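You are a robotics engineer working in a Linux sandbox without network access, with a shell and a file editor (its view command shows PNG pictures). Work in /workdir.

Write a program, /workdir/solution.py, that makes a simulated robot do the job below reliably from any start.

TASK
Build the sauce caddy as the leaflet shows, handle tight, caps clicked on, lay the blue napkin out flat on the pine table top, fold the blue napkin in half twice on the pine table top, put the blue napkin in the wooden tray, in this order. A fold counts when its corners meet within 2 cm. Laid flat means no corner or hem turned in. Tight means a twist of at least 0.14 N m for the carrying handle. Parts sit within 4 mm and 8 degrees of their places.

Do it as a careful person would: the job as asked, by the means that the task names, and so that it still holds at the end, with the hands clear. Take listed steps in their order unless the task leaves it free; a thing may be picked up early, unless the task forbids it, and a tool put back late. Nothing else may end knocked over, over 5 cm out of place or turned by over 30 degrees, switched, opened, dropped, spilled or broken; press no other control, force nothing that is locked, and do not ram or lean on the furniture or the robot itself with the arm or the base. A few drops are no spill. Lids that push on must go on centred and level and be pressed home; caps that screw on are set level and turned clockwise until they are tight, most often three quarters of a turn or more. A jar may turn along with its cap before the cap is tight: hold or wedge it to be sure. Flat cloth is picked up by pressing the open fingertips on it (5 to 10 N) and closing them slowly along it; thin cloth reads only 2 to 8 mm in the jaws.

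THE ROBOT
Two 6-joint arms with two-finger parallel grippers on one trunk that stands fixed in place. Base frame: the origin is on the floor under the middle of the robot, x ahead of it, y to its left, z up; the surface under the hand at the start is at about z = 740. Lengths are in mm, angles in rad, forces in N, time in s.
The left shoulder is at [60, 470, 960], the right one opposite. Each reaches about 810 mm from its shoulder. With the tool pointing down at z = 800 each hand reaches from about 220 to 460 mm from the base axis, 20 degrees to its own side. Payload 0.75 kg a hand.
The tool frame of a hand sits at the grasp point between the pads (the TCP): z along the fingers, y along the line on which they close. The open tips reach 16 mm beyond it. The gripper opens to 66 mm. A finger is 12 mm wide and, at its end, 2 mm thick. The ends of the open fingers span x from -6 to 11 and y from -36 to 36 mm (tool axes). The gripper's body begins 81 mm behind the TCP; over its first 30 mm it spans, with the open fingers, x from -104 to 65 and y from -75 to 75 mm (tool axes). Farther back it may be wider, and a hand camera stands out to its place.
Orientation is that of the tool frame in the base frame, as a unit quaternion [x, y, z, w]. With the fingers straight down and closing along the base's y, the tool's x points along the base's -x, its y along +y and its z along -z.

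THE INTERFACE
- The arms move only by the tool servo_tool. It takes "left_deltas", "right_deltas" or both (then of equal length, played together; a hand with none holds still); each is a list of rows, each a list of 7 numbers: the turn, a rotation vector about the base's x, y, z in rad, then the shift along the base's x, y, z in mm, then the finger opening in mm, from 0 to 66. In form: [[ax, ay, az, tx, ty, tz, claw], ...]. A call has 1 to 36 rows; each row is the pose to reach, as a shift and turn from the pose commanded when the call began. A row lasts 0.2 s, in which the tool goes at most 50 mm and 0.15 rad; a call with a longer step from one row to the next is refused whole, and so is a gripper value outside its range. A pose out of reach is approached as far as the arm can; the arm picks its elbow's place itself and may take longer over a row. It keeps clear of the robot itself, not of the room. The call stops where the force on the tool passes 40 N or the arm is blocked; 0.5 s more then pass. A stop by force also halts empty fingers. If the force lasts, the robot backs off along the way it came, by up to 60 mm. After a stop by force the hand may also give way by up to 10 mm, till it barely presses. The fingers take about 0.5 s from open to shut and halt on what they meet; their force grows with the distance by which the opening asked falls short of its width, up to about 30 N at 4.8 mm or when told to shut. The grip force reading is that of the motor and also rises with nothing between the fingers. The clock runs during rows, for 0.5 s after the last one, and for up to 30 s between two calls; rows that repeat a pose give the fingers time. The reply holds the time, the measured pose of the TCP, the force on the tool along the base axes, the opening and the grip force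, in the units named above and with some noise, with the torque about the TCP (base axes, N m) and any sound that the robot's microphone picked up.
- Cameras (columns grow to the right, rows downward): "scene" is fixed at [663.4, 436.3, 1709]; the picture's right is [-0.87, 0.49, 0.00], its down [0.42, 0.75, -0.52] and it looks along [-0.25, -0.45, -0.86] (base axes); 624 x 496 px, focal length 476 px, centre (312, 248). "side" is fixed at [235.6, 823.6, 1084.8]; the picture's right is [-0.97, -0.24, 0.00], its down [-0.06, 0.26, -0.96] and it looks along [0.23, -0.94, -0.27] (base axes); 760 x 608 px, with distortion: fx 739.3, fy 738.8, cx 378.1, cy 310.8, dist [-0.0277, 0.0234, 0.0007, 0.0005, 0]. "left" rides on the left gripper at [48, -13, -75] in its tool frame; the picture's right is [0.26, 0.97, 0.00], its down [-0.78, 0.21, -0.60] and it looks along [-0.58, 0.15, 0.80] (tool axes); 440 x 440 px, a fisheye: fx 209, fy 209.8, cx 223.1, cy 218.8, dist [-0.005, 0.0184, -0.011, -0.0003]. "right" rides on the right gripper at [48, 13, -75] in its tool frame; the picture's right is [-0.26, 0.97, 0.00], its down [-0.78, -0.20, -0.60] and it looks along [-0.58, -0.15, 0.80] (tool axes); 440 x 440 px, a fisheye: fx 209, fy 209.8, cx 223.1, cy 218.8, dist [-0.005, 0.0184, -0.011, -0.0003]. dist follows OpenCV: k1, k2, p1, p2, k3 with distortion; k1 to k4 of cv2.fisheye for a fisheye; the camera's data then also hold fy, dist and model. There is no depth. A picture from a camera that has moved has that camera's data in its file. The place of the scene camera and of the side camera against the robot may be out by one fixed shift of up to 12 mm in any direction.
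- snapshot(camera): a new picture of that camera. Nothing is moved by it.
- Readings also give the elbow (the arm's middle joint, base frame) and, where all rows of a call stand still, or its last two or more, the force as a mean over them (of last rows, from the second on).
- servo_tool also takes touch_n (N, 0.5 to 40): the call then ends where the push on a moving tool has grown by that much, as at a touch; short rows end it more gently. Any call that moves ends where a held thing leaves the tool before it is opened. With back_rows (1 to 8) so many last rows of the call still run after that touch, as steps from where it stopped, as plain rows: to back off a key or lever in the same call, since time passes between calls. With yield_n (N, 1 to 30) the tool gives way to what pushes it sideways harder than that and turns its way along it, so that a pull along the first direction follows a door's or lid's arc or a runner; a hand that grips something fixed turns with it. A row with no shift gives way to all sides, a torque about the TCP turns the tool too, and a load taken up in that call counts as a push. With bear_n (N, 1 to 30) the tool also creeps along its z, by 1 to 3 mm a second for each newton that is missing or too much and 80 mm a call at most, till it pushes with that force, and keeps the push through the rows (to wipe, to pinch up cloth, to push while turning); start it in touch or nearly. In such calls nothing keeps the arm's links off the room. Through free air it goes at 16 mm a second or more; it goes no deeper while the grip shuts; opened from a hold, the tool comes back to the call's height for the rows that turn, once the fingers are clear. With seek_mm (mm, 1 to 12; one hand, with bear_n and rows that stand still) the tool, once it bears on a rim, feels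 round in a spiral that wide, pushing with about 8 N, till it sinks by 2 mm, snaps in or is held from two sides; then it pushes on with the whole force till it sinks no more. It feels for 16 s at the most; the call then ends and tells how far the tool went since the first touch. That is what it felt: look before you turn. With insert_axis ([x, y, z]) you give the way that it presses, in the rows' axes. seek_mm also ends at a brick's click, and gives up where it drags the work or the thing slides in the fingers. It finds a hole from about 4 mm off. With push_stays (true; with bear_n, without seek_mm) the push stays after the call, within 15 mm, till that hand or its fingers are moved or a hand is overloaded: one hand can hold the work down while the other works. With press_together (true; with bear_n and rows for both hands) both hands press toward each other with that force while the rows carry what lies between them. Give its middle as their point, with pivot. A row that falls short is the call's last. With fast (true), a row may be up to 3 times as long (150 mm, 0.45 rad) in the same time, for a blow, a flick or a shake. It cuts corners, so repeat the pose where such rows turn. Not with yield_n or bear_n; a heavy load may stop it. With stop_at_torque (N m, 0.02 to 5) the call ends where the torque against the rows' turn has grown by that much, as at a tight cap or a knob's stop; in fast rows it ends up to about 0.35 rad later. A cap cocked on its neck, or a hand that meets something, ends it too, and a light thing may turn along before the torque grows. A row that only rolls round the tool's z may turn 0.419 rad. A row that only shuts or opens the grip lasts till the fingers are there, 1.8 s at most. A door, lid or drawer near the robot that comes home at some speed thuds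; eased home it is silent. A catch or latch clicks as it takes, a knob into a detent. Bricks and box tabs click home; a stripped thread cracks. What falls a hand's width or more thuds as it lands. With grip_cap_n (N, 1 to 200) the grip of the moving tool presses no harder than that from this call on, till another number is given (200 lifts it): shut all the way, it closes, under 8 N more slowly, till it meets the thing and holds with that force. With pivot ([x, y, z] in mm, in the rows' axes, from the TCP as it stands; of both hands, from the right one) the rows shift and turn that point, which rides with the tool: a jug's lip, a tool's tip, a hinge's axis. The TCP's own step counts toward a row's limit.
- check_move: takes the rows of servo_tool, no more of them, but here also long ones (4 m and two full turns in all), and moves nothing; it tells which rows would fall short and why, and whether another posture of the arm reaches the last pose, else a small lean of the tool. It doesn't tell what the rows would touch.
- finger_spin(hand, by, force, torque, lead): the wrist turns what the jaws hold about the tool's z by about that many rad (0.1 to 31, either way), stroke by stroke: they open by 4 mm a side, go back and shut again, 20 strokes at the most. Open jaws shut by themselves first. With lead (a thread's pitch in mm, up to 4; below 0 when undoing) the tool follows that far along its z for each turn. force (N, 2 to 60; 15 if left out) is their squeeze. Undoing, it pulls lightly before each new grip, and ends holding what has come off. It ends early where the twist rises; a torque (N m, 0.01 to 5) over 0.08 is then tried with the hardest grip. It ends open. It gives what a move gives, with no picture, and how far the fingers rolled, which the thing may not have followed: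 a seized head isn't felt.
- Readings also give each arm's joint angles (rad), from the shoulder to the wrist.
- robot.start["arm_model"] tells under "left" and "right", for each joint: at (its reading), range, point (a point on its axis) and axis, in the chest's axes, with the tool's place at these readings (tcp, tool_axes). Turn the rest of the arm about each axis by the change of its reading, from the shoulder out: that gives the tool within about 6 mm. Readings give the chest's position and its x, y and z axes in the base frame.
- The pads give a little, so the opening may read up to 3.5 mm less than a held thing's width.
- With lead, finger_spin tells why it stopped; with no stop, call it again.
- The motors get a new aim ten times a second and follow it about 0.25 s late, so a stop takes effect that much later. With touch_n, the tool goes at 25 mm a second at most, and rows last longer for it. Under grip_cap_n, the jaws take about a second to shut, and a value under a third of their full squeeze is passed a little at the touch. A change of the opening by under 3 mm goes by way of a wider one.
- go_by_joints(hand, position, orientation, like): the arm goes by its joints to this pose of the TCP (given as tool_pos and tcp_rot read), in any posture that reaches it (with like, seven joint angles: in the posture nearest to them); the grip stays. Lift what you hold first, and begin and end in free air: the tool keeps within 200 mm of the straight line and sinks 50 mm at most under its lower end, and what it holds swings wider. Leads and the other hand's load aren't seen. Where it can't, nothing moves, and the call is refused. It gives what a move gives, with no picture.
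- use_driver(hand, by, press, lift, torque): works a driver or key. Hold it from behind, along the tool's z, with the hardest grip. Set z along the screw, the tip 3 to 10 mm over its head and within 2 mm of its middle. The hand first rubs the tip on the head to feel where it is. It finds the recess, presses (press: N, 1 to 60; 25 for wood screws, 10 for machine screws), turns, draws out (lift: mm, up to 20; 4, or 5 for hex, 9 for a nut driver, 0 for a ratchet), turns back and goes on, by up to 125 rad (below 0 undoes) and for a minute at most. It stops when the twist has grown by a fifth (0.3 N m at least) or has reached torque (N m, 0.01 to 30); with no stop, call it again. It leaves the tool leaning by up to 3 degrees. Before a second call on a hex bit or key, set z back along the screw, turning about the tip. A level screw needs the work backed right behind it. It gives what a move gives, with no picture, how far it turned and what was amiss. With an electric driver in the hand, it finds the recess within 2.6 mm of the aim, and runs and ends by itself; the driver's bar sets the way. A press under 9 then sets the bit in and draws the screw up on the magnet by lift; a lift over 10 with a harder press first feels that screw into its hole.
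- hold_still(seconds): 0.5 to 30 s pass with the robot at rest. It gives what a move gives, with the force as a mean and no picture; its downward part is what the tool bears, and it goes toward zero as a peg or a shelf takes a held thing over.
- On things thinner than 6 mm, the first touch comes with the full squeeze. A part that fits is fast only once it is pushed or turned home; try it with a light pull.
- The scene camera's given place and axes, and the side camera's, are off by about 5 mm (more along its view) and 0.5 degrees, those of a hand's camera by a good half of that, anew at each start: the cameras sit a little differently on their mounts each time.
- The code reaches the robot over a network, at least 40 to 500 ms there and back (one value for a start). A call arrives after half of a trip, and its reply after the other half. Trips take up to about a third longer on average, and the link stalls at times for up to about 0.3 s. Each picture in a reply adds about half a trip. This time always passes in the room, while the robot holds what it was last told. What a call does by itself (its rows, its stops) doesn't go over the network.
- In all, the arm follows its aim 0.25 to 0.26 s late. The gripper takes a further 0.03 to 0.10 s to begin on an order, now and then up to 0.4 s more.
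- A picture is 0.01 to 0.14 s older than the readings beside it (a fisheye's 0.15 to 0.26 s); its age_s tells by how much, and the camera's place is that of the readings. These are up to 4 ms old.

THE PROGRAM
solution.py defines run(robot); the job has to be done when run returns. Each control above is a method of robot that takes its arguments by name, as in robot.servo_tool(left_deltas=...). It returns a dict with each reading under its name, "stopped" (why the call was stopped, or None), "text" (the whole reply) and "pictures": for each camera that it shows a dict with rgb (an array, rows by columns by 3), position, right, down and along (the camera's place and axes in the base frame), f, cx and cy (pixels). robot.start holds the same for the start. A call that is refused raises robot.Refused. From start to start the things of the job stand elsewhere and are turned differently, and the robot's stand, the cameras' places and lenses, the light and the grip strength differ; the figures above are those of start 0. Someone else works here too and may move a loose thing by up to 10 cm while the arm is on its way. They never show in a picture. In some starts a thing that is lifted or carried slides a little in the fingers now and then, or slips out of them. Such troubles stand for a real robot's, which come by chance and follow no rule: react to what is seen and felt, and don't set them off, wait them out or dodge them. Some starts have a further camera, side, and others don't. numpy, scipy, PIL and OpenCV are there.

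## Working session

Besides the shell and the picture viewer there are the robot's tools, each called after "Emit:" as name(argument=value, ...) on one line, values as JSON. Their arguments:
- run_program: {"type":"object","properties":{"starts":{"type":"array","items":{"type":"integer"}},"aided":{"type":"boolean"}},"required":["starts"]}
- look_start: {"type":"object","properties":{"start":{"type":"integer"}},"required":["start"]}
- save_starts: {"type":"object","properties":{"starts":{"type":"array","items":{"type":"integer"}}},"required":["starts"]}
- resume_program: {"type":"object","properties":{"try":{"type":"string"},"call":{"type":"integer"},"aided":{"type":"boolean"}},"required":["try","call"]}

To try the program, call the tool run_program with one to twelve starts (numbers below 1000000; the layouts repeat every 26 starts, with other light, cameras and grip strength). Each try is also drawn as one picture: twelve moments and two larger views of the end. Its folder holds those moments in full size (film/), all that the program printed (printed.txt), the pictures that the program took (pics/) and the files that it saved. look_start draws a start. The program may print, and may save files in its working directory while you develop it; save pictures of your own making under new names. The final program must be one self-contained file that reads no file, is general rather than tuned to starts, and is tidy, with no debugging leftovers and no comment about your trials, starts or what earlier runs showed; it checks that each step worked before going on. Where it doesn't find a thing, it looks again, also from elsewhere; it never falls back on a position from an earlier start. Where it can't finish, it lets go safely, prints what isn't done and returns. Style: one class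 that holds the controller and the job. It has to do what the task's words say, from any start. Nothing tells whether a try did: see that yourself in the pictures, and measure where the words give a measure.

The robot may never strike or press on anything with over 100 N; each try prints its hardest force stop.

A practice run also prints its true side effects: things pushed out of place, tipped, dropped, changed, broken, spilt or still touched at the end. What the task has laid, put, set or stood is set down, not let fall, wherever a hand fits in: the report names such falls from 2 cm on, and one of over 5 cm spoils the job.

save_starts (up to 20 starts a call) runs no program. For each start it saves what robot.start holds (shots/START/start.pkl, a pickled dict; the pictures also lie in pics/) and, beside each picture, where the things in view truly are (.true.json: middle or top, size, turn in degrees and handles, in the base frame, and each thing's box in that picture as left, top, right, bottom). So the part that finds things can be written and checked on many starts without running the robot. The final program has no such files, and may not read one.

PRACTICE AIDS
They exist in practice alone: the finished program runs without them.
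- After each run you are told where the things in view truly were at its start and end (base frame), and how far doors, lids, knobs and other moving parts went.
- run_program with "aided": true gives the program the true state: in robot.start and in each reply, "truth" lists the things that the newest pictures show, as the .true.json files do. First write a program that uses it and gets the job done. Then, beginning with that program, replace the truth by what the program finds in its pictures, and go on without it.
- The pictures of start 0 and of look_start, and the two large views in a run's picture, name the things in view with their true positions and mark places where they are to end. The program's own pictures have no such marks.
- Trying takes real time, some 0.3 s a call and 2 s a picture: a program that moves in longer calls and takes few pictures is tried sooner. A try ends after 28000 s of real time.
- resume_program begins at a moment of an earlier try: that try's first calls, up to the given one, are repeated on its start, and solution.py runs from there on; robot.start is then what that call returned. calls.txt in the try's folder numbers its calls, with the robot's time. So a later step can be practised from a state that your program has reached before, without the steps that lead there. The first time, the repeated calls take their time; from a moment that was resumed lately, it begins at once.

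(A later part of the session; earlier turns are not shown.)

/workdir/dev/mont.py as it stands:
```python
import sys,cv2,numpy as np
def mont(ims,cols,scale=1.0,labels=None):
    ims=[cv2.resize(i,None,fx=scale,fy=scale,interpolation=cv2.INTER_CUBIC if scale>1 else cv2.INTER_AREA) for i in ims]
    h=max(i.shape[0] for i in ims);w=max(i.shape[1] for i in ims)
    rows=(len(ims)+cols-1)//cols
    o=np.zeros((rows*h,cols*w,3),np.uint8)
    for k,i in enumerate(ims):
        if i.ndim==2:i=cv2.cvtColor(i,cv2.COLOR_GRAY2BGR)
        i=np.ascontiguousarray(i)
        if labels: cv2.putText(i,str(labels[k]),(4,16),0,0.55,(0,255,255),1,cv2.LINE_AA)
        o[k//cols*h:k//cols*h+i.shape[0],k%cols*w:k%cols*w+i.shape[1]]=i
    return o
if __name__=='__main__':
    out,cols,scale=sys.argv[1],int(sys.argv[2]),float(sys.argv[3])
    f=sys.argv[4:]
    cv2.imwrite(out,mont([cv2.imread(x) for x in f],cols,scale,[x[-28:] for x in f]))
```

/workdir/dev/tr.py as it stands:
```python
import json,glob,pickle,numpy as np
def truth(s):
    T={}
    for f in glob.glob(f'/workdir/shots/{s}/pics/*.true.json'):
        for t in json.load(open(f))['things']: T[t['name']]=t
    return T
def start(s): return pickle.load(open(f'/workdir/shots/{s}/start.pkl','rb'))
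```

```bash
cd /workdir; cat > dev/base0.py <<'E'
import numpy as np, pickle, cv2, time
from scipy.spatial.transform import Rotation as Rot
SIDE={'left':-1,'right':1}
SH={'left':np.array([60,470,960.]),'right':np.array([60,-470,960.])}
L1,A1,L2,L3=305.94,0.19740,300.,199.7
def Rz(a): c,s=np.cos(a),np.sin(a); return np.array([[c,-s,0],[s,c,0],[0,0,1.]])
def Ry(a): c,s=np.cos(a),np.sin(a); return np.array([[c,0,s],[0,1,0],[-s,0,c]])
def Rx(a): c,s=np.cos(a),np.sin(a); return np.array([[1.,0,0],[0,c,-s],[0,s,c]])
def rv(R): return Rot.from_matrix(R).as_rotvec()
def ex(v): return Rot.from_rotvec(v).as_matrix()
def fk(h,q,full=False):
    s=SIDE[h]
    R1=Rz(s*q[0]);R2=R1@Ry(q[1]);E=SH[h]+R2@[60,0,300.]
    R3=R2@Ry(q[2]);W=E+R3[:,2]*L2;R4=R3@Rz(s*q[3]);R5=R4@Ry(q[4]);R=R5@Rz(s*q[5])
    p=W+R[:,2]*L3
    if full: return p,R,np.array([SH[h],SH[h],E,W,W,W]),np.array([s*R1[:,2],R1[:,1],R1[:,1],s*R3[:,2],R4[:,1],s*R[:,2]])
    return p,R
def ik(h,p,R):
    s=SIDE[h];w=p-R[:,2]*L3-SH[h];d=np.linalg.norm(w)
    if d>604: return None
    hd=np.arctan2(w[1],w[0]);a=np.arctan2(np.hypot(w[0],w[1]),w[2])
    u=a-np.arccos((L1**2+d*d-L2**2)/(2*L1*d));f=a+np.arccos((L2**2+d*d-L1**2)/(2*L2*d))
    M=(Rz(hd)@Ry(f)).T@R
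    return np.array([s*hd,u-A1,f-u+A1,s*np.arctan2(M[1,2],M[0,2]),np.arccos(np.clip(M[2,2],-1,1)),s*np.arctan2(M[2,1],-M[2,0])])
def tool(head,tilt=0,lean=0): return Rz(head)@Ry(np.pi-tilt)@Rx(lean)
class B:
    def __init__(s,robot):
        s.rb=robot;s.r=dict(robot.start);s.n=0;s.log=[(0,'start',{},{k:v for k,v in s.r.items() if k!='pictures'})]
        s.gap={h:66 if s.r[h+'_finger_gap']>60 else 0 for h in SIDE}
    def call(s,name,**k):
        r=getattr(s.rb,name)(**k);s.n+=1
        s.r.update(r);s.log.append((s.n,name,k,{a:v for a,v in s.r.items() if a!='pictures'}))
        if r.get('stopped'): print(s.n,'STOPPED',r['stopped'])
        return r
    def save(s): pickle.dump(s.log,open('log.pkl','wb'))
    def pose(s,h): return np.array(s.r[h+'_tool_pos']),Rot.from_quat(s.r[h+'_tcp_rot']).as_matrix()
    def q(s,h): return np.delete(s.r[h+'_joint angles'],2)
    def snap(s,c): return s.call('snapshot',camera=c)['pictures'][c]
    def move(s,h,p,R=None,gap=None,step=35,turn=.12,**k):
        p0,R0=s.pose(h);R=R0 if R is None else R
        return s.rel(h,np.array(p)-p0,rv(R@R0.T),gap,step,turn,**k)
    def rel(s,h,d,w=(0,0,0),gap=None,step=35,turn=.12,hold=0,**k):
        d=np.array(d,float);w=np.array(w,float)
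        if gap is not None:s.gap[h]=gap
        n=int(max(1,np.ceil(np.linalg.norm(d)/step),np.ceil(np.linalg.norm(w)/turn)))
        return s.call('servo_tool',**{h+'_deltas':[[*map(float,w*min(i,n)/n),*map(float,d*min(i,n)/n),s.gap[h]] for i in range(1,n+1+hold)]},**k)
    def truth(s,name):
        return next((t for t in s.r['truth'] if t['name']==name),None)
E
cat > solution.py <<'E'
import sys; sys.path.insert(0,'/workdir/dev')
from base0 import *
def run(robot):
    b=B(robot);rng=np.random.default_rng(1);t0=time.time()
    try:
        for h in SIDE: b.move(h,[300,-SIDE[h]*480,1050],tool(0))
        b.snap('scene');b.snap('side')
        for h in SIDE:
            s=SIDE[h];k=0
            while k<36:
                p=np.array([rng.uniform(300,600),-s*rng.uniform(-30,450),rng.uniform(940,1020)])
                hd=np.arctan2(*(p-SH[h])[1::-1]);tl=rng.choice([0,0,rng.uniform(-.2,.8)])
                R=tool(hd+(rng.uniform(-2,2) if tl==0 else rng.uniform(-.6,.6)),tl)
                q=ik(h,p,R)
                if q is None or q[2]<.45 or (p[0]>520 and tl==0):continue
                b.move(h,p,R,hold=2);b.snap(h);k+=1
                pm,Rm=b.pose(h);pf,Rf=fk(h,b.q(h))
                print(h,(pm-p).round(1),np.degrees(rv(Rm@R.T)).round(1),(pf-pm).round(1),np.degrees(rv(Rm@Rf.T)).round(2),b.r[h+'_ft_force'])
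            b.move(h,[350,-SIDE[h]*480,1000],tool(0))
            for g in (66,55,45,35,25,12,0):
                b.rel(h,[0,0,0],gap=g,hold=3);b.snap(h)
    finally: b.save()
    print(time.time()-t0)
E
```

```text
(no output)
```

Emit:
run_program(starts=[0,26,52,5], aided=true)

```text
start 0: the program ran to its end; ended at 278 s after 178 calls; force stops 0; side effects: none; picture: runs/004_start0/film.png
truly, at the start (base frame, mm): sauce caddy middle [406.0, 265.0, 760.0], turned -23.0 degrees; red squeeze bottle middle [547.0, 212.0, 787.0], turned -126.0 degrees; yellow squeeze bottle middle [523.0, 109.0, 787.0], turned 123.0 degrees; green squeeze bottle middle [616.0, 304.0, 787.0], turned 75.0 degrees; salt shaker middle [754.0, -396.0, 778.0], turned 108.0 degrees; carrying handle middle [587.0, -167.0, 811.0], turned 38.0 degrees; red nozzle cap middle [348.0, -31.0, 756.0], turned 163.0 degrees; yellow nozzle cap middle [612.0, -5.0, 756.0], turned -83.0 degrees; green nozzle cap middle [533.0, 290.0, 756.0], turned 134.0 degrees; blue napkin middle [478.0, -108.0, 759.0], its own corners [[446.0, -89.0, 741.0], [471.0, -203.0, 743.0], [496.0, -9.0, 759.0], [458.0, -22.0, 740.0]], 22% lying open; pine table top top [590.0, -100.0, 740.0], turned 90.0 degrees; tray top [413.0, -430.0, 745.0], turned -114.0 degrees; wooden tray middle [413.0, -430.0, 751.0], turned -114.0 degrees
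truly, at the end (base frame, mm): sauce caddy middle [406.0, 265.0, 760.0], turned -23.0 degrees; red squeeze bottle middle [547.0, 212.0, 787.0], turned -126.0 degrees; yellow squeeze bottle middle [523.0, 109.0, 787.0], turned 123.0 degrees; green squeeze bottle middle [616.0, 304.0, 787.0], turned 75.0 degrees; salt shaker middle [754.0, -396.0, 778.0], turned 108.0 degrees; carrying handle middle [587.0, -167.0, 811.0], turned 38.0 degrees; red nozzle cap middle [348.0, -31.0, 756.0], turned 163.0 degrees; yellow nozzle cap middle [612.0, -5.0, 756.0], turned -83.0 degrees; green nozzle cap middle [533.0, 290.0, 756.0], turned 134.0 degrees; blue napkin middle [478.0, -108.0, 759.0], its own corners [[446.0, -89.0, 741.0], [471.0, -203.0, 743.0], [496.0, -9.0, 759.0], [458.0, -22.0, 740.0]], 22% lying open; pine table top top [590.0, -100.0, 740.0], turned 90.0 degrees; tray top [413.0, -430.0, 745.0], turned -114.0 degrees; wooden tray middle [413.0, -430.0, 751.0], turned -114.0 degrees
.1  0.2] [-0.09  0.06 -0.05] [3.8, 0.5, 0.7]
right [-0.7 -1.9  1.6] [ 0.3  1.4 -0.7] [-0.2  0.2 -0.6] [ 0.08 -0.13  0.03] [-3.7, -3.0, -1.1]
right [-0.3  2.9  0.4] [-1.1  0.2  0.5] [0.3 0.5 0.2] [-0.06 -0.06 -0.11] [2.0, 1.9, 0.5]
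right [-0.  -1.8  1. ] [-0.9  1.9 -0.5] [ 0.5  0.5 -0.1] [-0.05 -0.04 -0.16] [-3.3, -1.7, -1.3]
right [-1.  -0.7 -2. ] [-1.3  0.2  0.2] [-0.   0.6  0.6] [-0.03  0.   -0.09] [-2.8, -2.1, -0.2]
right [ 2.1  0.1 -1.1] [-0.9 -0.4  0.1] [-0.   1.  -0.9] [ 0.01 -0.08 -0.15] [-5.5, -5.3, -1.2]
right [ 0.2 -1.1 -8.9] [-0.7  2.8 -0.5] [-0.1  0.2 -0.1] [ 0.11  0.01 -0.06] [4.4, 3.8, -0.1]
right [ 1.5  2.1 10.8] [-2.   0.7 -0.9] [ 0.1 -0.3 -0.2] [ 0.03 -0.02  0.01] [1.9, 1.2, 1.3]
right [-1.  -1.9 -0.6] [-0.4  0.  -0.8] [ 0.1  0.6 -0.8] [-0.03 -0.12 -0.16] [-2.7, -2.8, -1.6]
right [-0.4  1.8 -0.2] [-0.3 -0.4  0.4] [ 0.1  0.9 -0.5] [ 0.01  0.02 -0.05] [-5.0, -4.8, -2.6]
right [ 0.4 -0.1 -7.3] [-0.3  1.6  0.4] [0.3 0.1 0.3] [-0.06  0.01 -0.07] [3.5, 2.6, -0.2]
right [ 1.2 -1.9  9.6] [ 1.   1.  -0.3] [ 1.2  0.1 -0. ] [ 0.02  0.03 -0.04] [-2.0, -5.5, -1.6]
right [-1.4  1.  -8.9] [-1.4  0.3  0.7] [ 0.7 -0.4 -0.3] [ 0.01 -0.04  0.02] [3.9, 3.6, -0.2]
right [-1.3 -1.4  6.7] [ 0.8 -0.  -0.4] [ 0.1  0.5 -0.4] [ 0.06 -0.1  -0.01] [-3.4, -3.5, -0.4]
right [-3.4  1.2  1.9] [-0.2 -0.3  0.3] [ 0.5 -0.  -0.2] [ 0.11 -0.11 -0.11] [-3.4, -1.7, -0.4]
right [ 5.2  1.2 -3.5] [-0.6  1.1 -0.3] [0.3 0.2 0. ] [ 0.09  0.07 -0.08] [2.4, 0.4, -1.2]
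right [-2.7  2.5  2.8] [-1.1 -0.6  0.5] [ 0.3 -0.2  0.4] [-0.08 -0.07  0.04] [-1.9, 0.2, -0.3]
right [ 1.8 -1.5  1.2] [0.6 0.7 0.1] [ 0.2 -0.  -0.3] [ 0.06 -0.08 -0.08] [4.1, -0.2, -0.3]
right [-1.8 -2.8  0.6] [ 0.1 -0.5 -0.2] [0.1 0.3 0.3] [ 0.05 -0.01 -0.07] [-4.4, -0.9, -2.0]
right [ 2.3  1.9 -9.6] [-0.7  1.1 -0.2] [ 0.3 -0.1 -0.3] [ 0.02 -0.01 -0.1 ] [4.3, 0.0, -0.9]
right [-0.  -0.5 10.2] [-2.   0.6  0.1] [ 0.1 -0.1  0.1] [0.01 0.03 0.06] [0.6, -0.6, 0.1]
right [ 1.1 -0.8 -2.5] [-0.2  1.6 -0.8] [0.4 0.4 0.2] [ 0.06 -0.04 -0.15] [2.2, 1.0, -0.7]
right [-3.1  1.2 -2. ] [0.8 1.4 0.5] [ 0.4 -0.  -0.1] [-0.06 -0.    0.02] [-1.5, 0.1, -1.9]
right [-3.  -2.1  0.7] [-1.6  0.4 -0.7] [ 0.4 -0.1 -0.4] [ 0.14 -0.08  0.  ] [-2.9, -1.4, 0.1]
right [5.9 2.6 2.9] [ 0.1 -0.5 -0. ] [-0.3  0.4 -0.3] [ 0.04 -0.11 -0.05] [-3.4, -5.0, -2.0]
right [-1.9  2.2 -0.5] [-0.5  0.4 -0.1] [0.3 0.1 0.3] [-0.12 -0.06 -0.09] [3.2, 1.9, -0.3]
right [-2.4 -4.7 -3.2] [1.  0.4 0.5] [ 0.8 -0.2  0.1] [ 0.05 -0.03  0.03] [-1.5, -1.1, 1.3]
219.46320581436157

start 26: the program ran to its end; ended at 286 s after 178 calls; force stops 0; side effects: none; picture: runs/004_start26/film.png
truly, at the start (base frame, mm): sauce caddy middle [406.0, 265.0, 760.0], turned -23.0 degrees; red squeeze bottle middle [547.0, 212.0, 787.0], turned -126.0 degrees; yellow squeeze bottle middle [523.0, 109.0, 787.0], turned 123.0 degrees; green squeeze bottle middle [616.0, 304.0, 787.0], turned 75.0 degrees; salt shaker middle [754.0, -396.0, 778.0], turned 108.0 degrees; carrying handle middle [587.0, -167.0, 811.0], turned 38.0 degrees; red nozzle cap middle [348.0, -31.0, 756.0], turned 163.0 degrees; yellow nozzle cap middle [612.0, -5.0, 756.0], turned -83.0 degrees; green nozzle cap middle [533.0, 290.0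, 756.0], turned 134.0 degrees; blue napkin middle [478.0, -108.0, 759.0], its own corners [[446.0, -89.0, 741.0], [471.0, -203.0, 743.0], [496.0, -9.0, 759.0], [458.0, -22.0, 740.0]], 22% lying open; pine table top top [590.0, -100.0, 740.0], turned 90.0 degrees; tray top [413.0, -430.0, 745.0], turned -114.0 degrees
truly, at the end (base frame, mm): sauce caddy middle [406.0, 265.0, 760.0], turned -23.0 degrees; red squeeze bottle middle [547.0, 212.0, 787.0], turned -126.0 degrees; yellow squeeze bottle middle [523.0, 109.0, 787.0], turned 123.0 degrees; green squeeze bottle middle [616.0, 304.0, 787.0], turned 75.0 degrees; salt shaker middle [754.0, -396.0, 778.0], turned 108.0 degrees; carrying handle middle [587.0, -167.0, 811.0], turned 38.0 degrees; red nozzle cap middle [348.0, -31.0, 756.0], turned 163.0 degrees; yellow nozzle cap middle [612.0, -5.0, 756.0], turned -83.0 degrees; green nozzle cap middle [533.0, 290.0, 756.0], turned 134.0 degrees; blue napkin middle [478.0, -108.0, 759.0], its own corners [[446.0, -89.0, 741.0], [471.0, -203.0, 743.0], [496.0, -9.0, 759.0], [458.0, -22.0, 740.0]], 22% lying open; pine table top top [590.0, -100.0, 740.0], turned 90.0 degrees; tray top [413.0, -430.0, 745.0], turned -114.0 degrees; wooden tray middle [413.0, -430.0, 751.0], turned -114.0 degrees
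.6  0.6] [0.3 0.2 0.2] [-0.02 -0.    0.07] [3.9, 0.4, 0.0]
right [-1.8 -4.1  2.6] [ 0.5  1.5 -0.8] [0.2 0.4 0. ] [ 0.02  0.06 -0.08] [-2.2, -3.6, -1.0]
right [0.5 4.8 0.1] [-1.3  0.5  0.6] [0.4 0.1 0. ] [ 0.03 -0.03  0.  ] [3.3, 1.4, -0.1]
right [-1.9 -2.2  1.1] [-0.8  2.6 -0.5] [0.8 0.  0.3] [ 0.13  0.15 -0.04] [-1.5, -1.3, 0.6]
right [-0.4 -2.  -1.3] [-1.6 -0.  -0.2] [ 0.1  0.9 -0.2] [ 0.   -0.09 -0.13] [-3.0, -3.0, -0.6]
right [ 1.9  1.6 -0.7] [-0.9 -0.5  0.2] [0.2 0.2 0.2] [-0.09 -0.05 -0.09] [-5.5, -3.1, -2.3]
right [  0.2   1.7 -10.2] [-1.   3.1 -0.1] [ 0.2  0.1 -0.6] [ 0.09  0.02 -0.11] [5.1, 4.2, 0.1]
right [ 1.9  1.1 11.6] [-1.8  0.9 -1.8] [0.7 0.  0.4] [ 0.02 -0.02 -0.04] [2.6, 0.3, 0.5]
right [-2.  -2.7 -1.5] [-0.1  0.1 -0.4] [-0.4  0.4 -0.2] [ 0.07 -0.   -0.03] [-4.1, -3.5, -1.7]
right [-0.2  1.8  0.3] [-0.5 -0.2  0.5] [ 0.4 -0.1 -0.8] [ 0.04 -0.05 -0.05] [-5.3, -4.8, -2.1]
right [-0.4  0.  -7.3] [0.1 1.6 0.5] [ 0.4  0.2 -0.2] [ 0.09  0.01 -0.05] [4.2, 2.2, -0.6]
right [-0.6 -1.3  7.3] [ 1.1  0.9 -0. ] [ 0.   0.5 -0.5] [ 0.06 -0.01 -0.05] [-3.8, -4.5, -1.3]
right [ 1.3  0.6 -4.7] [-1.3  0.5  0.5] [0.8 0.1 0.3] [-0.01  0.04  0.02] [2.6, 1.2, -0.1]
right [-1.2 -2.3  5.2] [ 0.8  0.3 -0.6] [ 0.1  0.2 -0.1] [ 0.02  0.06 -0.14] [-1.8, -2.6, -0.6]
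right [-1.9  1.7  0.8] [-0.4 -0.   0.4] [ 0.3  0.2 -0.3] [ 0.05 -0.05 -0.05] [-3.4, -1.3, -0.7]
right [ 4.1  0.7 -3.9] [-0.4  0.5 -0.2] [0.4 0.6 0.4] [-0.14  0.02 -0.11] [3.4, 2.9, -0.7]
right [-3.3  1.2  4. ] [-0.7 -0.7  0.4] [0.2 0.1 0. ] [-0.02 -0.11 -0.02] [-3.0, 0.8, -0.8]
right [ 2.3 -0.5  0.7] [0.6 0.7 0.2] [0.7 0.4 0.4] [ 0.13  0.03 -0.02] [3.2, 0.0, -0.5]
right [-2.4 -0.5 -1.7] [-0.  -0.2  0.2] [ 0.3  0.3 -0.2] [ 0.09 -0.06 -0.11] [-4.7, -1.1, -0.9]
right [ 3.5  2.  -7.8] [-0.4  1.1 -0.6] [ 0.3  0.  -0.2] [ 0.13 -0.01 -0.1 ] [4.3, 1.9, 0.6]
right [ 0.1 -1.1 11.1] [-2.3  0.6  0.2] [ 0.6  0.4 -0.4] [-0.02  0.05 -0.07] [0.4, -0.6, 1.2]
right [-1.2 -1.1 -4.8] [-0.3  1.8 -0.7] [ 0.   0.1 -0.1] [ 0.   -0.11  0.02] [4.2, 1.5, -0.5]
right [-2.5 -0.4 -2.3] [1.  1.3 0.5] [ 0.5 -0.1 -0.3] [ 0.11 -0.07  0.02] [-1.1, 0.4, -1.9]
right [-0.8 -0.3  1.7] [-1.6  0.5 -0.9] [0.  0.1 0.2] [-0.02 -0.01  0.01] [-4.1, -0.6, -0.6]
right [ 3.1 -0.5  2.5] [ 0.1 -0.5 -0.2] [-0.4  0.5 -0.3] [-0.   -0.08 -0.18] [-3.4, -4.5, -2.7]
right [ 1.5  1.1 -1.9] [-0.5  0.4  0. ] [0.  0.7 0.2] [-0.13 -0.06 -0.1 ] [3.4, 1.9, 0.2]
right [-3.7 -4.   0.3] [ 0.8  0.8 -0. ] [0.9 0.1 0.3] [ 0.08  0.1  -0.02] [-3.2, -2.3, -1.0]
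221.06866478919983

start 52: the program ran to its end; ended at 274 s after 178 calls; force stops 0; side effects: none; picture: runs/004_start52/film.png
truly, at the start (base frame, mm): sauce caddy middle [406.0, 265.0, 760.0], turned -23.0 degrees; red squeeze bottle middle [547.0, 212.0, 787.0], turned -126.0 degrees; yellow squeeze bottle middle [523.0, 109.0, 787.0], turned 123.0 degrees; green squeeze bottle middle [616.0, 304.0, 787.0], turned 75.0 degrees; salt shaker middle [754.0, -396.0, 778.0], turned 108.0 degrees; carrying handle middle [587.0, -167.0, 811.0], turned 38.0 degrees; red nozzle cap middle [348.0, -31.0, 756.0], turned 163.0 degrees; yellow nozzle cap middle [612.0, -5.0, 756.0], turned -83.0 degrees; green nozzle cap middle [533.0, 290.0, 756.0], turned 134.0 degrees; blue napkin middle [478.0, -108.0, 759.0], its own corners [[446.0, -89.0, 741.0], [471.0, -203.0, 743.0], [496.0, -9.0, 759.0], [458.0, -22.0, 740.0]], 22% lying open; pine table top top [590.0, -100.0, 740.0], turned 90.0 degrees; tray top [413.0, -430.0, 745.0], turned -114.0 degrees; wooden tray middle [413.0, -430.0, 751.0], turned -114.0 degrees
truly, at the end (base frame, mm): sauce caddy middle [406.0, 265.0, 760.0], turned -23.0 degrees; red squeeze bottle middle [547.0, 212.0, 787.0], turned -126.0 degrees; yellow squeeze bottle middle [523.0, 109.0, 787.0], turned 123.0 degrees; green squeeze bottle middle [616.0, 304.0, 787.0], turned 75.0 degrees; salt shaker middle [754.0, -396.0, 778.0], turned 108.0 degrees; carrying handle middle [587.0, -167.0, 811.0], turned 38.0 degrees; red nozzle cap middle [348.0, -31.0, 756.0], turned 163.0 degrees; yellow nozzle cap middle [612.0, -5.0, 756.0], turned -83.0 degrees; green nozzle cap middle [533.0, 290.0, 756.0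], turned 134.0 degrees; blue napkin middle [478.0, -108.0, 759.0], its own corners [[446.0, -89.0, 741.0], [471.0, -203.0, 743.0], [496.0, -9.0, 759.0], [458.0, -22.0, 740.0]], 22% lying open; pine table top top [590.0, -100.0, 740.0], turned 90.0 degrees; tray top [413.0, -430.0, 745.0], turned -114.0 degrees; wooden tray middle [413.0, -430.0, 751.0], turned -114.0 degrees
3] [-0.02 -0.05 -0.06] [4.1, 0.1, 0.1]
right [-0.2 -4.1  2.9] [ 0.4  1.5 -0.3] [ 0.3 -0.4 -0.7] [ 0.09 -0.09  0.15] [-2.8, -3.8, -1.2]
right [ 0.2  2.  -1.3] [-1.1  0.1  0.5] [ 0.2  0.  -0. ] [ 0.05 -0.03 -0.04] [2.0, 2.2, 1.1]
right [-2.9 -0.3  2.2] [-1.   2.2 -0.8] [ 0.2  0.1 -0.6] [ 0.12  0.01 -0.02] [-2.5, -1.6, -1.8]
right [ 1.5 -2.9 -2. ] [-1.5  0.  -0.1] [-0.3  0.3 -0.5] [ 0.07 -0.12 -0.08] [-2.6, -0.7, 0.8]
right [ 0.   3.2 -0.3] [-0.9 -0.6  0.4] [-0.1  0.7 -0.6] [-0.01 -0.17 -0.09] [-6.1, -4.3, -2.0]
right [ 0.4 -0.2 -9.3] [-0.9  2.6 -0.3] [0.  0.  0.1] [ 0.09 -0.03 -0.15] [4.4, 2.7, 0.3]
right [ 2.3  2.6 11.1] [-1.8  0.8 -1.1] [ 0.  -0.1 -0.3] [ 0.09 -0.1   0.02] [2.8, 0.9, 0.3]
right [-2.1 -4.2 -0.3] [-0.   0.  -0.7] [ 0.2  0.3 -0.2] [ 0.01 -0.02 -0.05] [-3.4, -2.3, -1.5]
right [-0.5  3.6 -0.5] [-0.6 -0.1  0.5] [-0.1  0.3  0.2] [ 0.   -0.02  0.02] [-5.0, -4.2, -3.1]
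right [-0.4 -0.6 -8.6] [-0.2  1.6  0.5] [ 0.2  0.4 -0.3] [0.06 0.02 0.02] [3.1, 2.6, 0.5]
right [-0.4 -2.2  8. ] [ 1.3  1.1 -0.2] [ 0.6 -0.3 -0.1] [0.11 0.03 0.03] [-3.4, -4.8, -1.6]
right [ 1.1  1.9 -6.3] [-1.2  0.6  0.2] [-0.2  0.4  0.2] [ 0.1  -0.05 -0.09] [2.6, 2.5, 0.5]
right [-1.6 -2.3  6.8] [ 0.9  0.  -0. ] [0.3 0.2 0.2] [-0.02  0.04  0.01] [-2.2, -3.1, -1.2]
right [-0.6  1.1  2.6] [-0.5 -0.   0.4] [ 0.2  0.2 -0.4] [ 0.04 -0.03 -0.02] [-2.9, 0.0, -1.2]
right [ 3.2  1.1 -5.6] [-0.5  0.7 -0.5] [ 0.1  0.4 -0.2] [-0.02 -0.12 -0.05] [3.3, 2.1, -0.6]
right [-2.4 -0.7  4.7] [-0.8 -0.8  0.3] [ 0.1  0.  -0.1] [ 0.01 -0.11 -0.09] [-3.7, -0.9, -1.3]
right [ 1.8  2.  -0.8] [0.4 0.6 0.2] [ 0.4 -0.1 -0. ] [ 0.03  0.03 -0.17] [1.6, 0.3, -1.0]
right [-1.6 -0.2  2. ] [ 0.  -0.3  0.1] [-0.   0.4 -0.2] [ 0.02 -0.08 -0.02] [-4.0, -1.5, -0.7]
right [  2.9  -0.2 -10.1] [-0.5  1.2 -0.4] [ 0.2  0.3 -0.3] [ 0.12 -0.09 -0.15] [4.4, 0.1, 1.0]
right [-1.7 -1.2 10.2] [-2.6  0.5  0.1] [0.5 0.1 0.3] [-0.05  0.05 -0.03] [-1.6, -0.9, 0.1]
right [ 0.2 -0.3 -3.5] [-0.3  2.1 -0.7] [ 0.2 -0.1 -0.2] [ 0.03 -0.12 -0.05] [4.0, 1.0, 0.1]
right [-2.2 -0.4 -4. ] [0.8 1.2 0.3] [-0.   0.2  0. ] [ 0.01 -0.08 -0.17] [-0.2, -0.5, -1.5]
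right [-1.9 -0.8  3.8] [-1.5  0.6 -0.7] [ 0.3 -0.3 -0. ] [ 0.02 -0.02 -0.04] [-2.3, -0.2, -0.2]
right [ 3.6 -0.1  1.1] [ 0.2 -0.7 -0.1] [-0.2  0.2  0.2] [ 0.09 -0.08 -0.06] [-2.4, -5.6, -2.5]
right [ 1.6  1.8 -1.2] [-0.3  0.2  0. ] [0.  0.8 0.2] [-0.02 -0.11 -0.1 ] [3.4, 1.7, -0.6]
right [-3.4 -3.3  0.6] [0.5 0.5 0. ] [ 0.2  0.5 -0.1] [ 0.1   0.07 -0.11] [-2.0, -1.9, -0.5]
215.63630414009094

start 5: the program ran to its end; ended at 297 s after 178 calls; force stops 0; side effects: none; picture: runs/004_start5/film.png
truly, at the start (base frame, mm): sauce caddy middle [414.0, 178.0, 760.0], turned 87.0 degrees; red squeeze bottle middle [284.0, 174.0, 787.0], turned 86.0 degrees; yellow squeeze bottle middle [620.0, 332.0, 787.0], turned 36.0 degrees; green squeeze bottle middle [420.0, 355.0, 787.0], turned -117.0 degrees; salt shaker middle [559.0, -157.0, 778.0], turned -142.0 degrees; carrying handle middle [511.0, -81.0, 811.0], turned -44.0 degrees; red nozzle cap middle [563.0, 141.0, 756.0], turned -122.0 degrees; yellow nozzle cap middle [553.0, 259.0, 756.0], turned 80.0 degrees; green nozzle cap middle [492.0, 336.0, 756.0], turned 131.0 degrees; blue napkin middle [454.0, -26.0, 763.0], its own corners [[427.0, -1.0, 748.0], [432.0, -114.0, 742.0], [406.0, -41.0, 791.0], [463.0, 78.0, 741.0]], 20% lying open; pine table top top [540.0, -50.0, 740.0], turned 90.0 degrees; tray top [548.0, -399.0, 745.0], turned 69.0 degrees; leaflet middle [736.0, 10.0, 873.0], turned -88.0 degrees
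truly, at the end (base frame, mm): sauce caddy middle [414.0, 178.0, 760.0], turned 87.0 degrees; red squeeze bottle middle [284.0, 174.0, 787.0], turned 86.0 degrees; yellow squeeze bottle middle [620.0, 332.0, 787.0], turned 36.0 degrees; green squeeze bottle middle [420.0, 355.0, 787.0], turned -117.0 degrees; salt shaker middle [559.0, -157.0, 778.0], turned -142.0 degrees; carrying handle middle [511.0, -81.0, 811.0], turned -44.0 degrees; red nozzle cap middle [563.0, 141.0, 756.0], turned -122.0 degrees; yellow nozzle cap middle [553.0, 259.0, 756.0], turned 80.0 degrees; green nozzle cap middle [492.0, 336.0, 756.0], turned 131.0 degrees; blue napkin middle [454.0, -26.0, 763.0], its own corners [[427.0, -1.0, 748.0], [432.0, -114.0, 742.0], [406.0, -41.0, 791.0], [463.0, 78.0, 741.0]], 20% lying open; pine table top top [540.0, -50.0, 740.0], turned 90.0 degrees; tray top [548.0, -399.0, 745.0], turned 69.0 degrees; wooden tray middle [548.0, -399.0, 751.0], turned 69.0 degrees
 0.2] [-0.08  0.07  0.  ] [2.8, 0.1, 0.2]
right [-1.5 -2.8  1.2] [ 0.3  1.1 -0.8] [ 0.   0.  -0.3] [ 0.08 -0.12 -0.08] [-2.0, -3.3, -0.5]
right [-0.1  2.8  1.5] [-0.9  0.3  0.9] [0.1 0.2 0.1] [ 0.01 -0.08 -0.06] [2.4, 2.4, 0.3]
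right [-1.4 -1.8 -0.4] [-1.   2.1 -0.5] [ 0.6  0.  -0.3] [0.07 0.07 0.11] [-3.3, -1.8, -0.6]
right [ 1.6 -0.7 -2.6] [-1.1  0.2 -0.2] [ 0.   0.6 -0.1] [-0.1   0.05 -0.01] [-3.5, -2.9, -0.7]
right [0.2 2.1 1.3] [-1.  -0.4  0.3] [0.  0.7 0. ] [-0.07 -0.04 -0.08] [-5.9, -3.8, -1.9]
right [ 0.1  0.4 -9.8] [-0.7  2.5 -0.1] [-0.3  0.7  0.1] [ 0.05 -0.04 -0.11] [4.1, 3.1, -0.1]
right [ 1.1  1.  11. ] [-1.3  0.5 -1.3] [ 0.1  0.1 -0. ] [ 0.06 -0.13  0.01] [2.6, 0.1, 0.1]
right [-1.5 -3.3 -1.1] [-0.3  0.2 -0.4] [0.2 0.4 0. ] [ 0.01  0.07 -0.03] [-3.7, -3.2, -1.7]
right [-0.3  3.5 -0.3] [-0.2 -0.2  0.9] [-0.2  0.6 -0.5] [-0.03 -0.22 -0.08] [-3.6, -3.0, -0.7]
right [ 0.6 -0.5 -7. ] [0.  1.8 0.1] [-0.   0.2 -0.1] [ 0.02 -0.01 -0.01] [2.4, 3.0, -0.8]
right [ 1.7 -4.   6.4] [ 1.2  0.8 -0. ] [ 0.2  0.2 -0.2] [ 0.1  -0.04 -0.04] [-2.7, -4.8, -1.3]
right [ 0.7  1.1 -3.5] [-1.3  0.6  0.6] [ 0.3 -0.3 -0.3] [ 0.12 -0.08 -0.04] [3.9, 2.3, -0.1]
right [-2.9 -1.7  4.7] [ 0.9  0.  -0.7] [ 0.5 -0.5 -0.4] [ 0.07 -0.04 -0.03] [-2.2, -3.0, -1.9]
right [-1.6  1.6  1.1] [-0.5 -0.   0.5] [ 0.6  0.4 -0.1] [-0.09  0.06 -0.05] [-2.5, -0.3, 0.0]
right [ 2.4  0.9 -2.5] [ 0.1  0.4 -0.4] [ 0.7 -0.   0.2] [ 0.04 -0.01 -0.04] [2.9, 2.5, -0.8]
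right [-4.9  1.   2.4] [-0.7 -0.3  0.6] [ 0.3 -0.3 -0.5] [-0.02 -0.13 -0.01] [-1.2, -0.1, -0.5]
right [ 5.   0.2 -0.9] [ 0.8  1.  -0.2] [ 0.3 -0.3  0.6] [ 0.07  0.   -0.05] [2.7, -0.1, 0.9]
right [-1.7 -0.1  0.1] [-0.3 -0.4  0.3] [ 0.5 -0.   0.2] [ 0.03  0.07 -0.03] [-4.3, -1.6, -1.1]
right [ 2.7  1.8 -7.2] [-0.3  0.7  0.3] [0.6 0.4 0.6] [-0.07  0.02 -0.  ] [3.3, 0.4, 0.4]
right [-1.1 -1.4 10.7] [-2.3  0.9  0.1] [0.8 0.3 0. ] [-0.1   0.06 -0.1 ] [0.6, 0.7, -0.2]
right [ 0.1 -3.1 -4.7] [-0.5  2.  -0.8] [ 0.2 -0.4 -0.2] [ 0.   -0.1   0.09] [3.7, 1.0, -1.0]
right [-3.   2.6 -3.5] [1.  1.3 0.2] [ 0.2 -0.  -0.5] [ 0.1   0.03 -0.01] [0.1, 0.6, -2.5]
right [-1.3 -2.4  1.5] [-1.4  0.5 -0.6] [ 0.1  0.3 -0.7] [ 0.11 -0.11 -0.07] [-3.3, -0.7, -0.5]
right [ 3.4 -0.2  3.4] [-0.2 -0.5 -0.1] [-0.   0.2 -0.4] [-0.01 -0.   -0.07] [-3.6, -5.1, -2.8]
right [ 0.9  2.6 -0.7] [-0.6  0.1  0.5] [ 0.7 -0.   0. ] [ 0.01 -0.   -0.03] [2.2, 2.1, 0.6]
right [-2.9 -3.7 -0.3] [ 0.6  0.7 -0.2] [ 0.3  0.4 -0.3] [ 0.02 -0.15  0.03] [-2.1, -1.2, 0.3]
228.42487144470215
```

```bash
cd /workdir; ls runs; tail -qn1 runs/*/printed.txt | cut -c1-100
```

```text
003_start0
004_start0
004_start26
004_start5
004_start52
[{'name': 'sauce caddy', 'centre': [406.0, 265.0, 760.0], 'size': [136.0, 136.0, 40.0], 'yaw': -23.0
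219.46320581436157
221.06866478919983
228.42487144470215
215.63630414009094
```

```bash
cd /workdir; cat > dev/vis0.py <<'E'
import numpy as np, cv2, json, pickle, glob
from base0 import *
from mont import mont
class Cam:
    def __init__(s,d,rgb=None):
        s.d=d;s.p=np.array(d['position'],float);R=np.array([d['right'],d['down'],d['along']],float).T
        u,_,v=np.linalg.svd(R);s.R=u@v
        s.f=np.array([d['f'],d.get('fy',d['f'])]);s.c=np.array([d['cx'],d['cy']]);s.k=np.array(d.get('dist',[0]*5),float);s.fish=d.get('model')=='fisheye'
        s.rgb=d.get('rgb') if rgb is None else rgb
    def proj(s,P):
        X=(np.asarray(P,float)-s.p)@s.R;k=s.k
        if s.fish:
            r=np.hypot(X[...,0],X[...,1])+1e-9;t=np.arctan2(r,X[...,2]);t2=np.minimum(t*t,1.7)
            u=X[...,:2]*(t*(1+t2*(k[0]+t2*(k[1]+t2*(k[2]+t2*k[3]))))/r)[...,None]
        else:
            u=X[...,:2]/np.maximum(X[...,2:],1);x,y=u[...,0],u[...,1];r2=np.minimum(x*x+y*y,1)
            g=1+r2*(k[0]+r2*(k[1]+r2*k[4]))
            u=np.stack([x*g+2*k[2]*x*y+k[3]*(r2+2*x*x),y*g+k[2]*(r2+2*y*y)+2*k[3]*x*y],-1)
        return u*s.f+s.c
    def ray(s,uv):
        u=(np.asarray(uv,float)-s.c)/s.f;k=s.k
        if s.fish:
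            r=np.hypot(u[...,0],u[...,1])+1e-9;t=r.copy()
            for _ in range(5):t2=np.minimum(t*t,1.7);t=r/(1+t2*(k[0]+t2*(k[1]+t2*(k[2]+t2*k[3]))))
            d=np.concatenate([u*(np.sin(t)/r)[...,None],np.cos(t)[...,None]],-1)
        else:
            v=u.copy()
            for _ in range(5):
                x,y=v[...,0],v[...,1];r2=x*x+y*y;g=1+r2*(k[0]+r2*(k[1]+r2*k[4]))
                v=(u-np.stack([2*k[2]*x*y+k[3]*(r2+2*x*x),k[2]*(r2+2*y*y)+2*k[3]*x*y],-1))/g[...,None]
            d=np.concatenate([v,np.ones_like(v[...,:1])],-1);d/=np.linalg.norm(d,axis=-1,keepdims=True)
        return d@s.R.T
    def hit(s,uv,z):
        d=s.ray(uv);return s.p+d*((z-s.p[2])/d[...,2])[...,None]
def load(f):
    return Cam(json.load(open(f[:-4]+'.json')),cv2.imread(f)[...,::-1].copy())
PROF={'bottle':[(21.5,0),(22.5,2),(22.5,72),(12,83),(12,95)],'cap':[(16,0),(16,13),(5,15),(2.5,32)],'shaker':[(22.5,0),(22.5,68),(17,76)],'handle':[(11,0),(11,10),(6,10),(6,114),(15,120),(15,136),(10,142)]}
def ring(r,z,n=48):
    a=np.arange(n)*2*np.pi/n;return np.c_[r*np.cos(a),r*np.sin(a),np.full(n,z)]
def seg(a,b,n=20): return np.linspace(a,b,n)
def sq(h,z,n=20):
    c=np.array([[h,h,z],[-h,h,z],[-h,-h,z],[h,-h,z]],float);return np.vstack([seg(c[i],c[(i+1)%4],n) for i in range(4)])
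def wire(T):
    L=[]
    for t in T:
        n=t['name'];k=n.split()[-1]
        if 'centre' in t and 'foot_top_z' in t:o=np.array([*t['centre'][:2],t['foot_top_z'][0]]);R=Rz(np.radians(t['yaw']))
        if k in PROF: L+=[ring(*p)+o for p in PROF[k]]
        if k=='caddy': L+=[x@R.T+o for x in [sq(68,0),sq(68,28),ring(4,40)]+[ring(24,28)+[a,b,0] for a in(-34,34) for b in(-34,34)]]
        if n=='wooden tray': L+=[x@R.T+o for x in [sq(110,0),sq(110,22)]]
        if n=='pine table top': L+=[sq(1,0,100)*[340,690,0]+t['top']]
    return L
def draw(c,L,sc=2,col=(0,255,255)):
    im=cv2.resize(c.rgb[...,::-1],None,fx=sc,fy=sc,interpolation=cv2.INTER_CUBIC)
    for l in L: cv2.polylines(im,[(((c.proj(l)+.5)*sc-.5)*8).clip(-1e5,1e5).astype(np.int32)],True,col,1,cv2.LINE_AA,3)
    return im
E
cd dev; python3 -c "
from vis0 import *
from tr import *
L=wire(truth(0).values())
f=sorted(glob.glob('../runs/004_start0/pics/*left.png'))
g=sorted(glob.glob('../runs/004_start26/pics/*left.png'))
r=sorted(glob.glob('../runs/004_start0/pics/*right.png'))
cv2.imwrite('../v/a.png',mont([draw(load(x),L,1.25) for x in f[1:4]+g[1:4]+r[1:4]],3))
c=load('../shots/0/pics/000_side.png')
cv2.imwrite('../v/b.png',draw(c,L,3.5)[830:2050,150:1750])
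"
```

```text
(no output)
```

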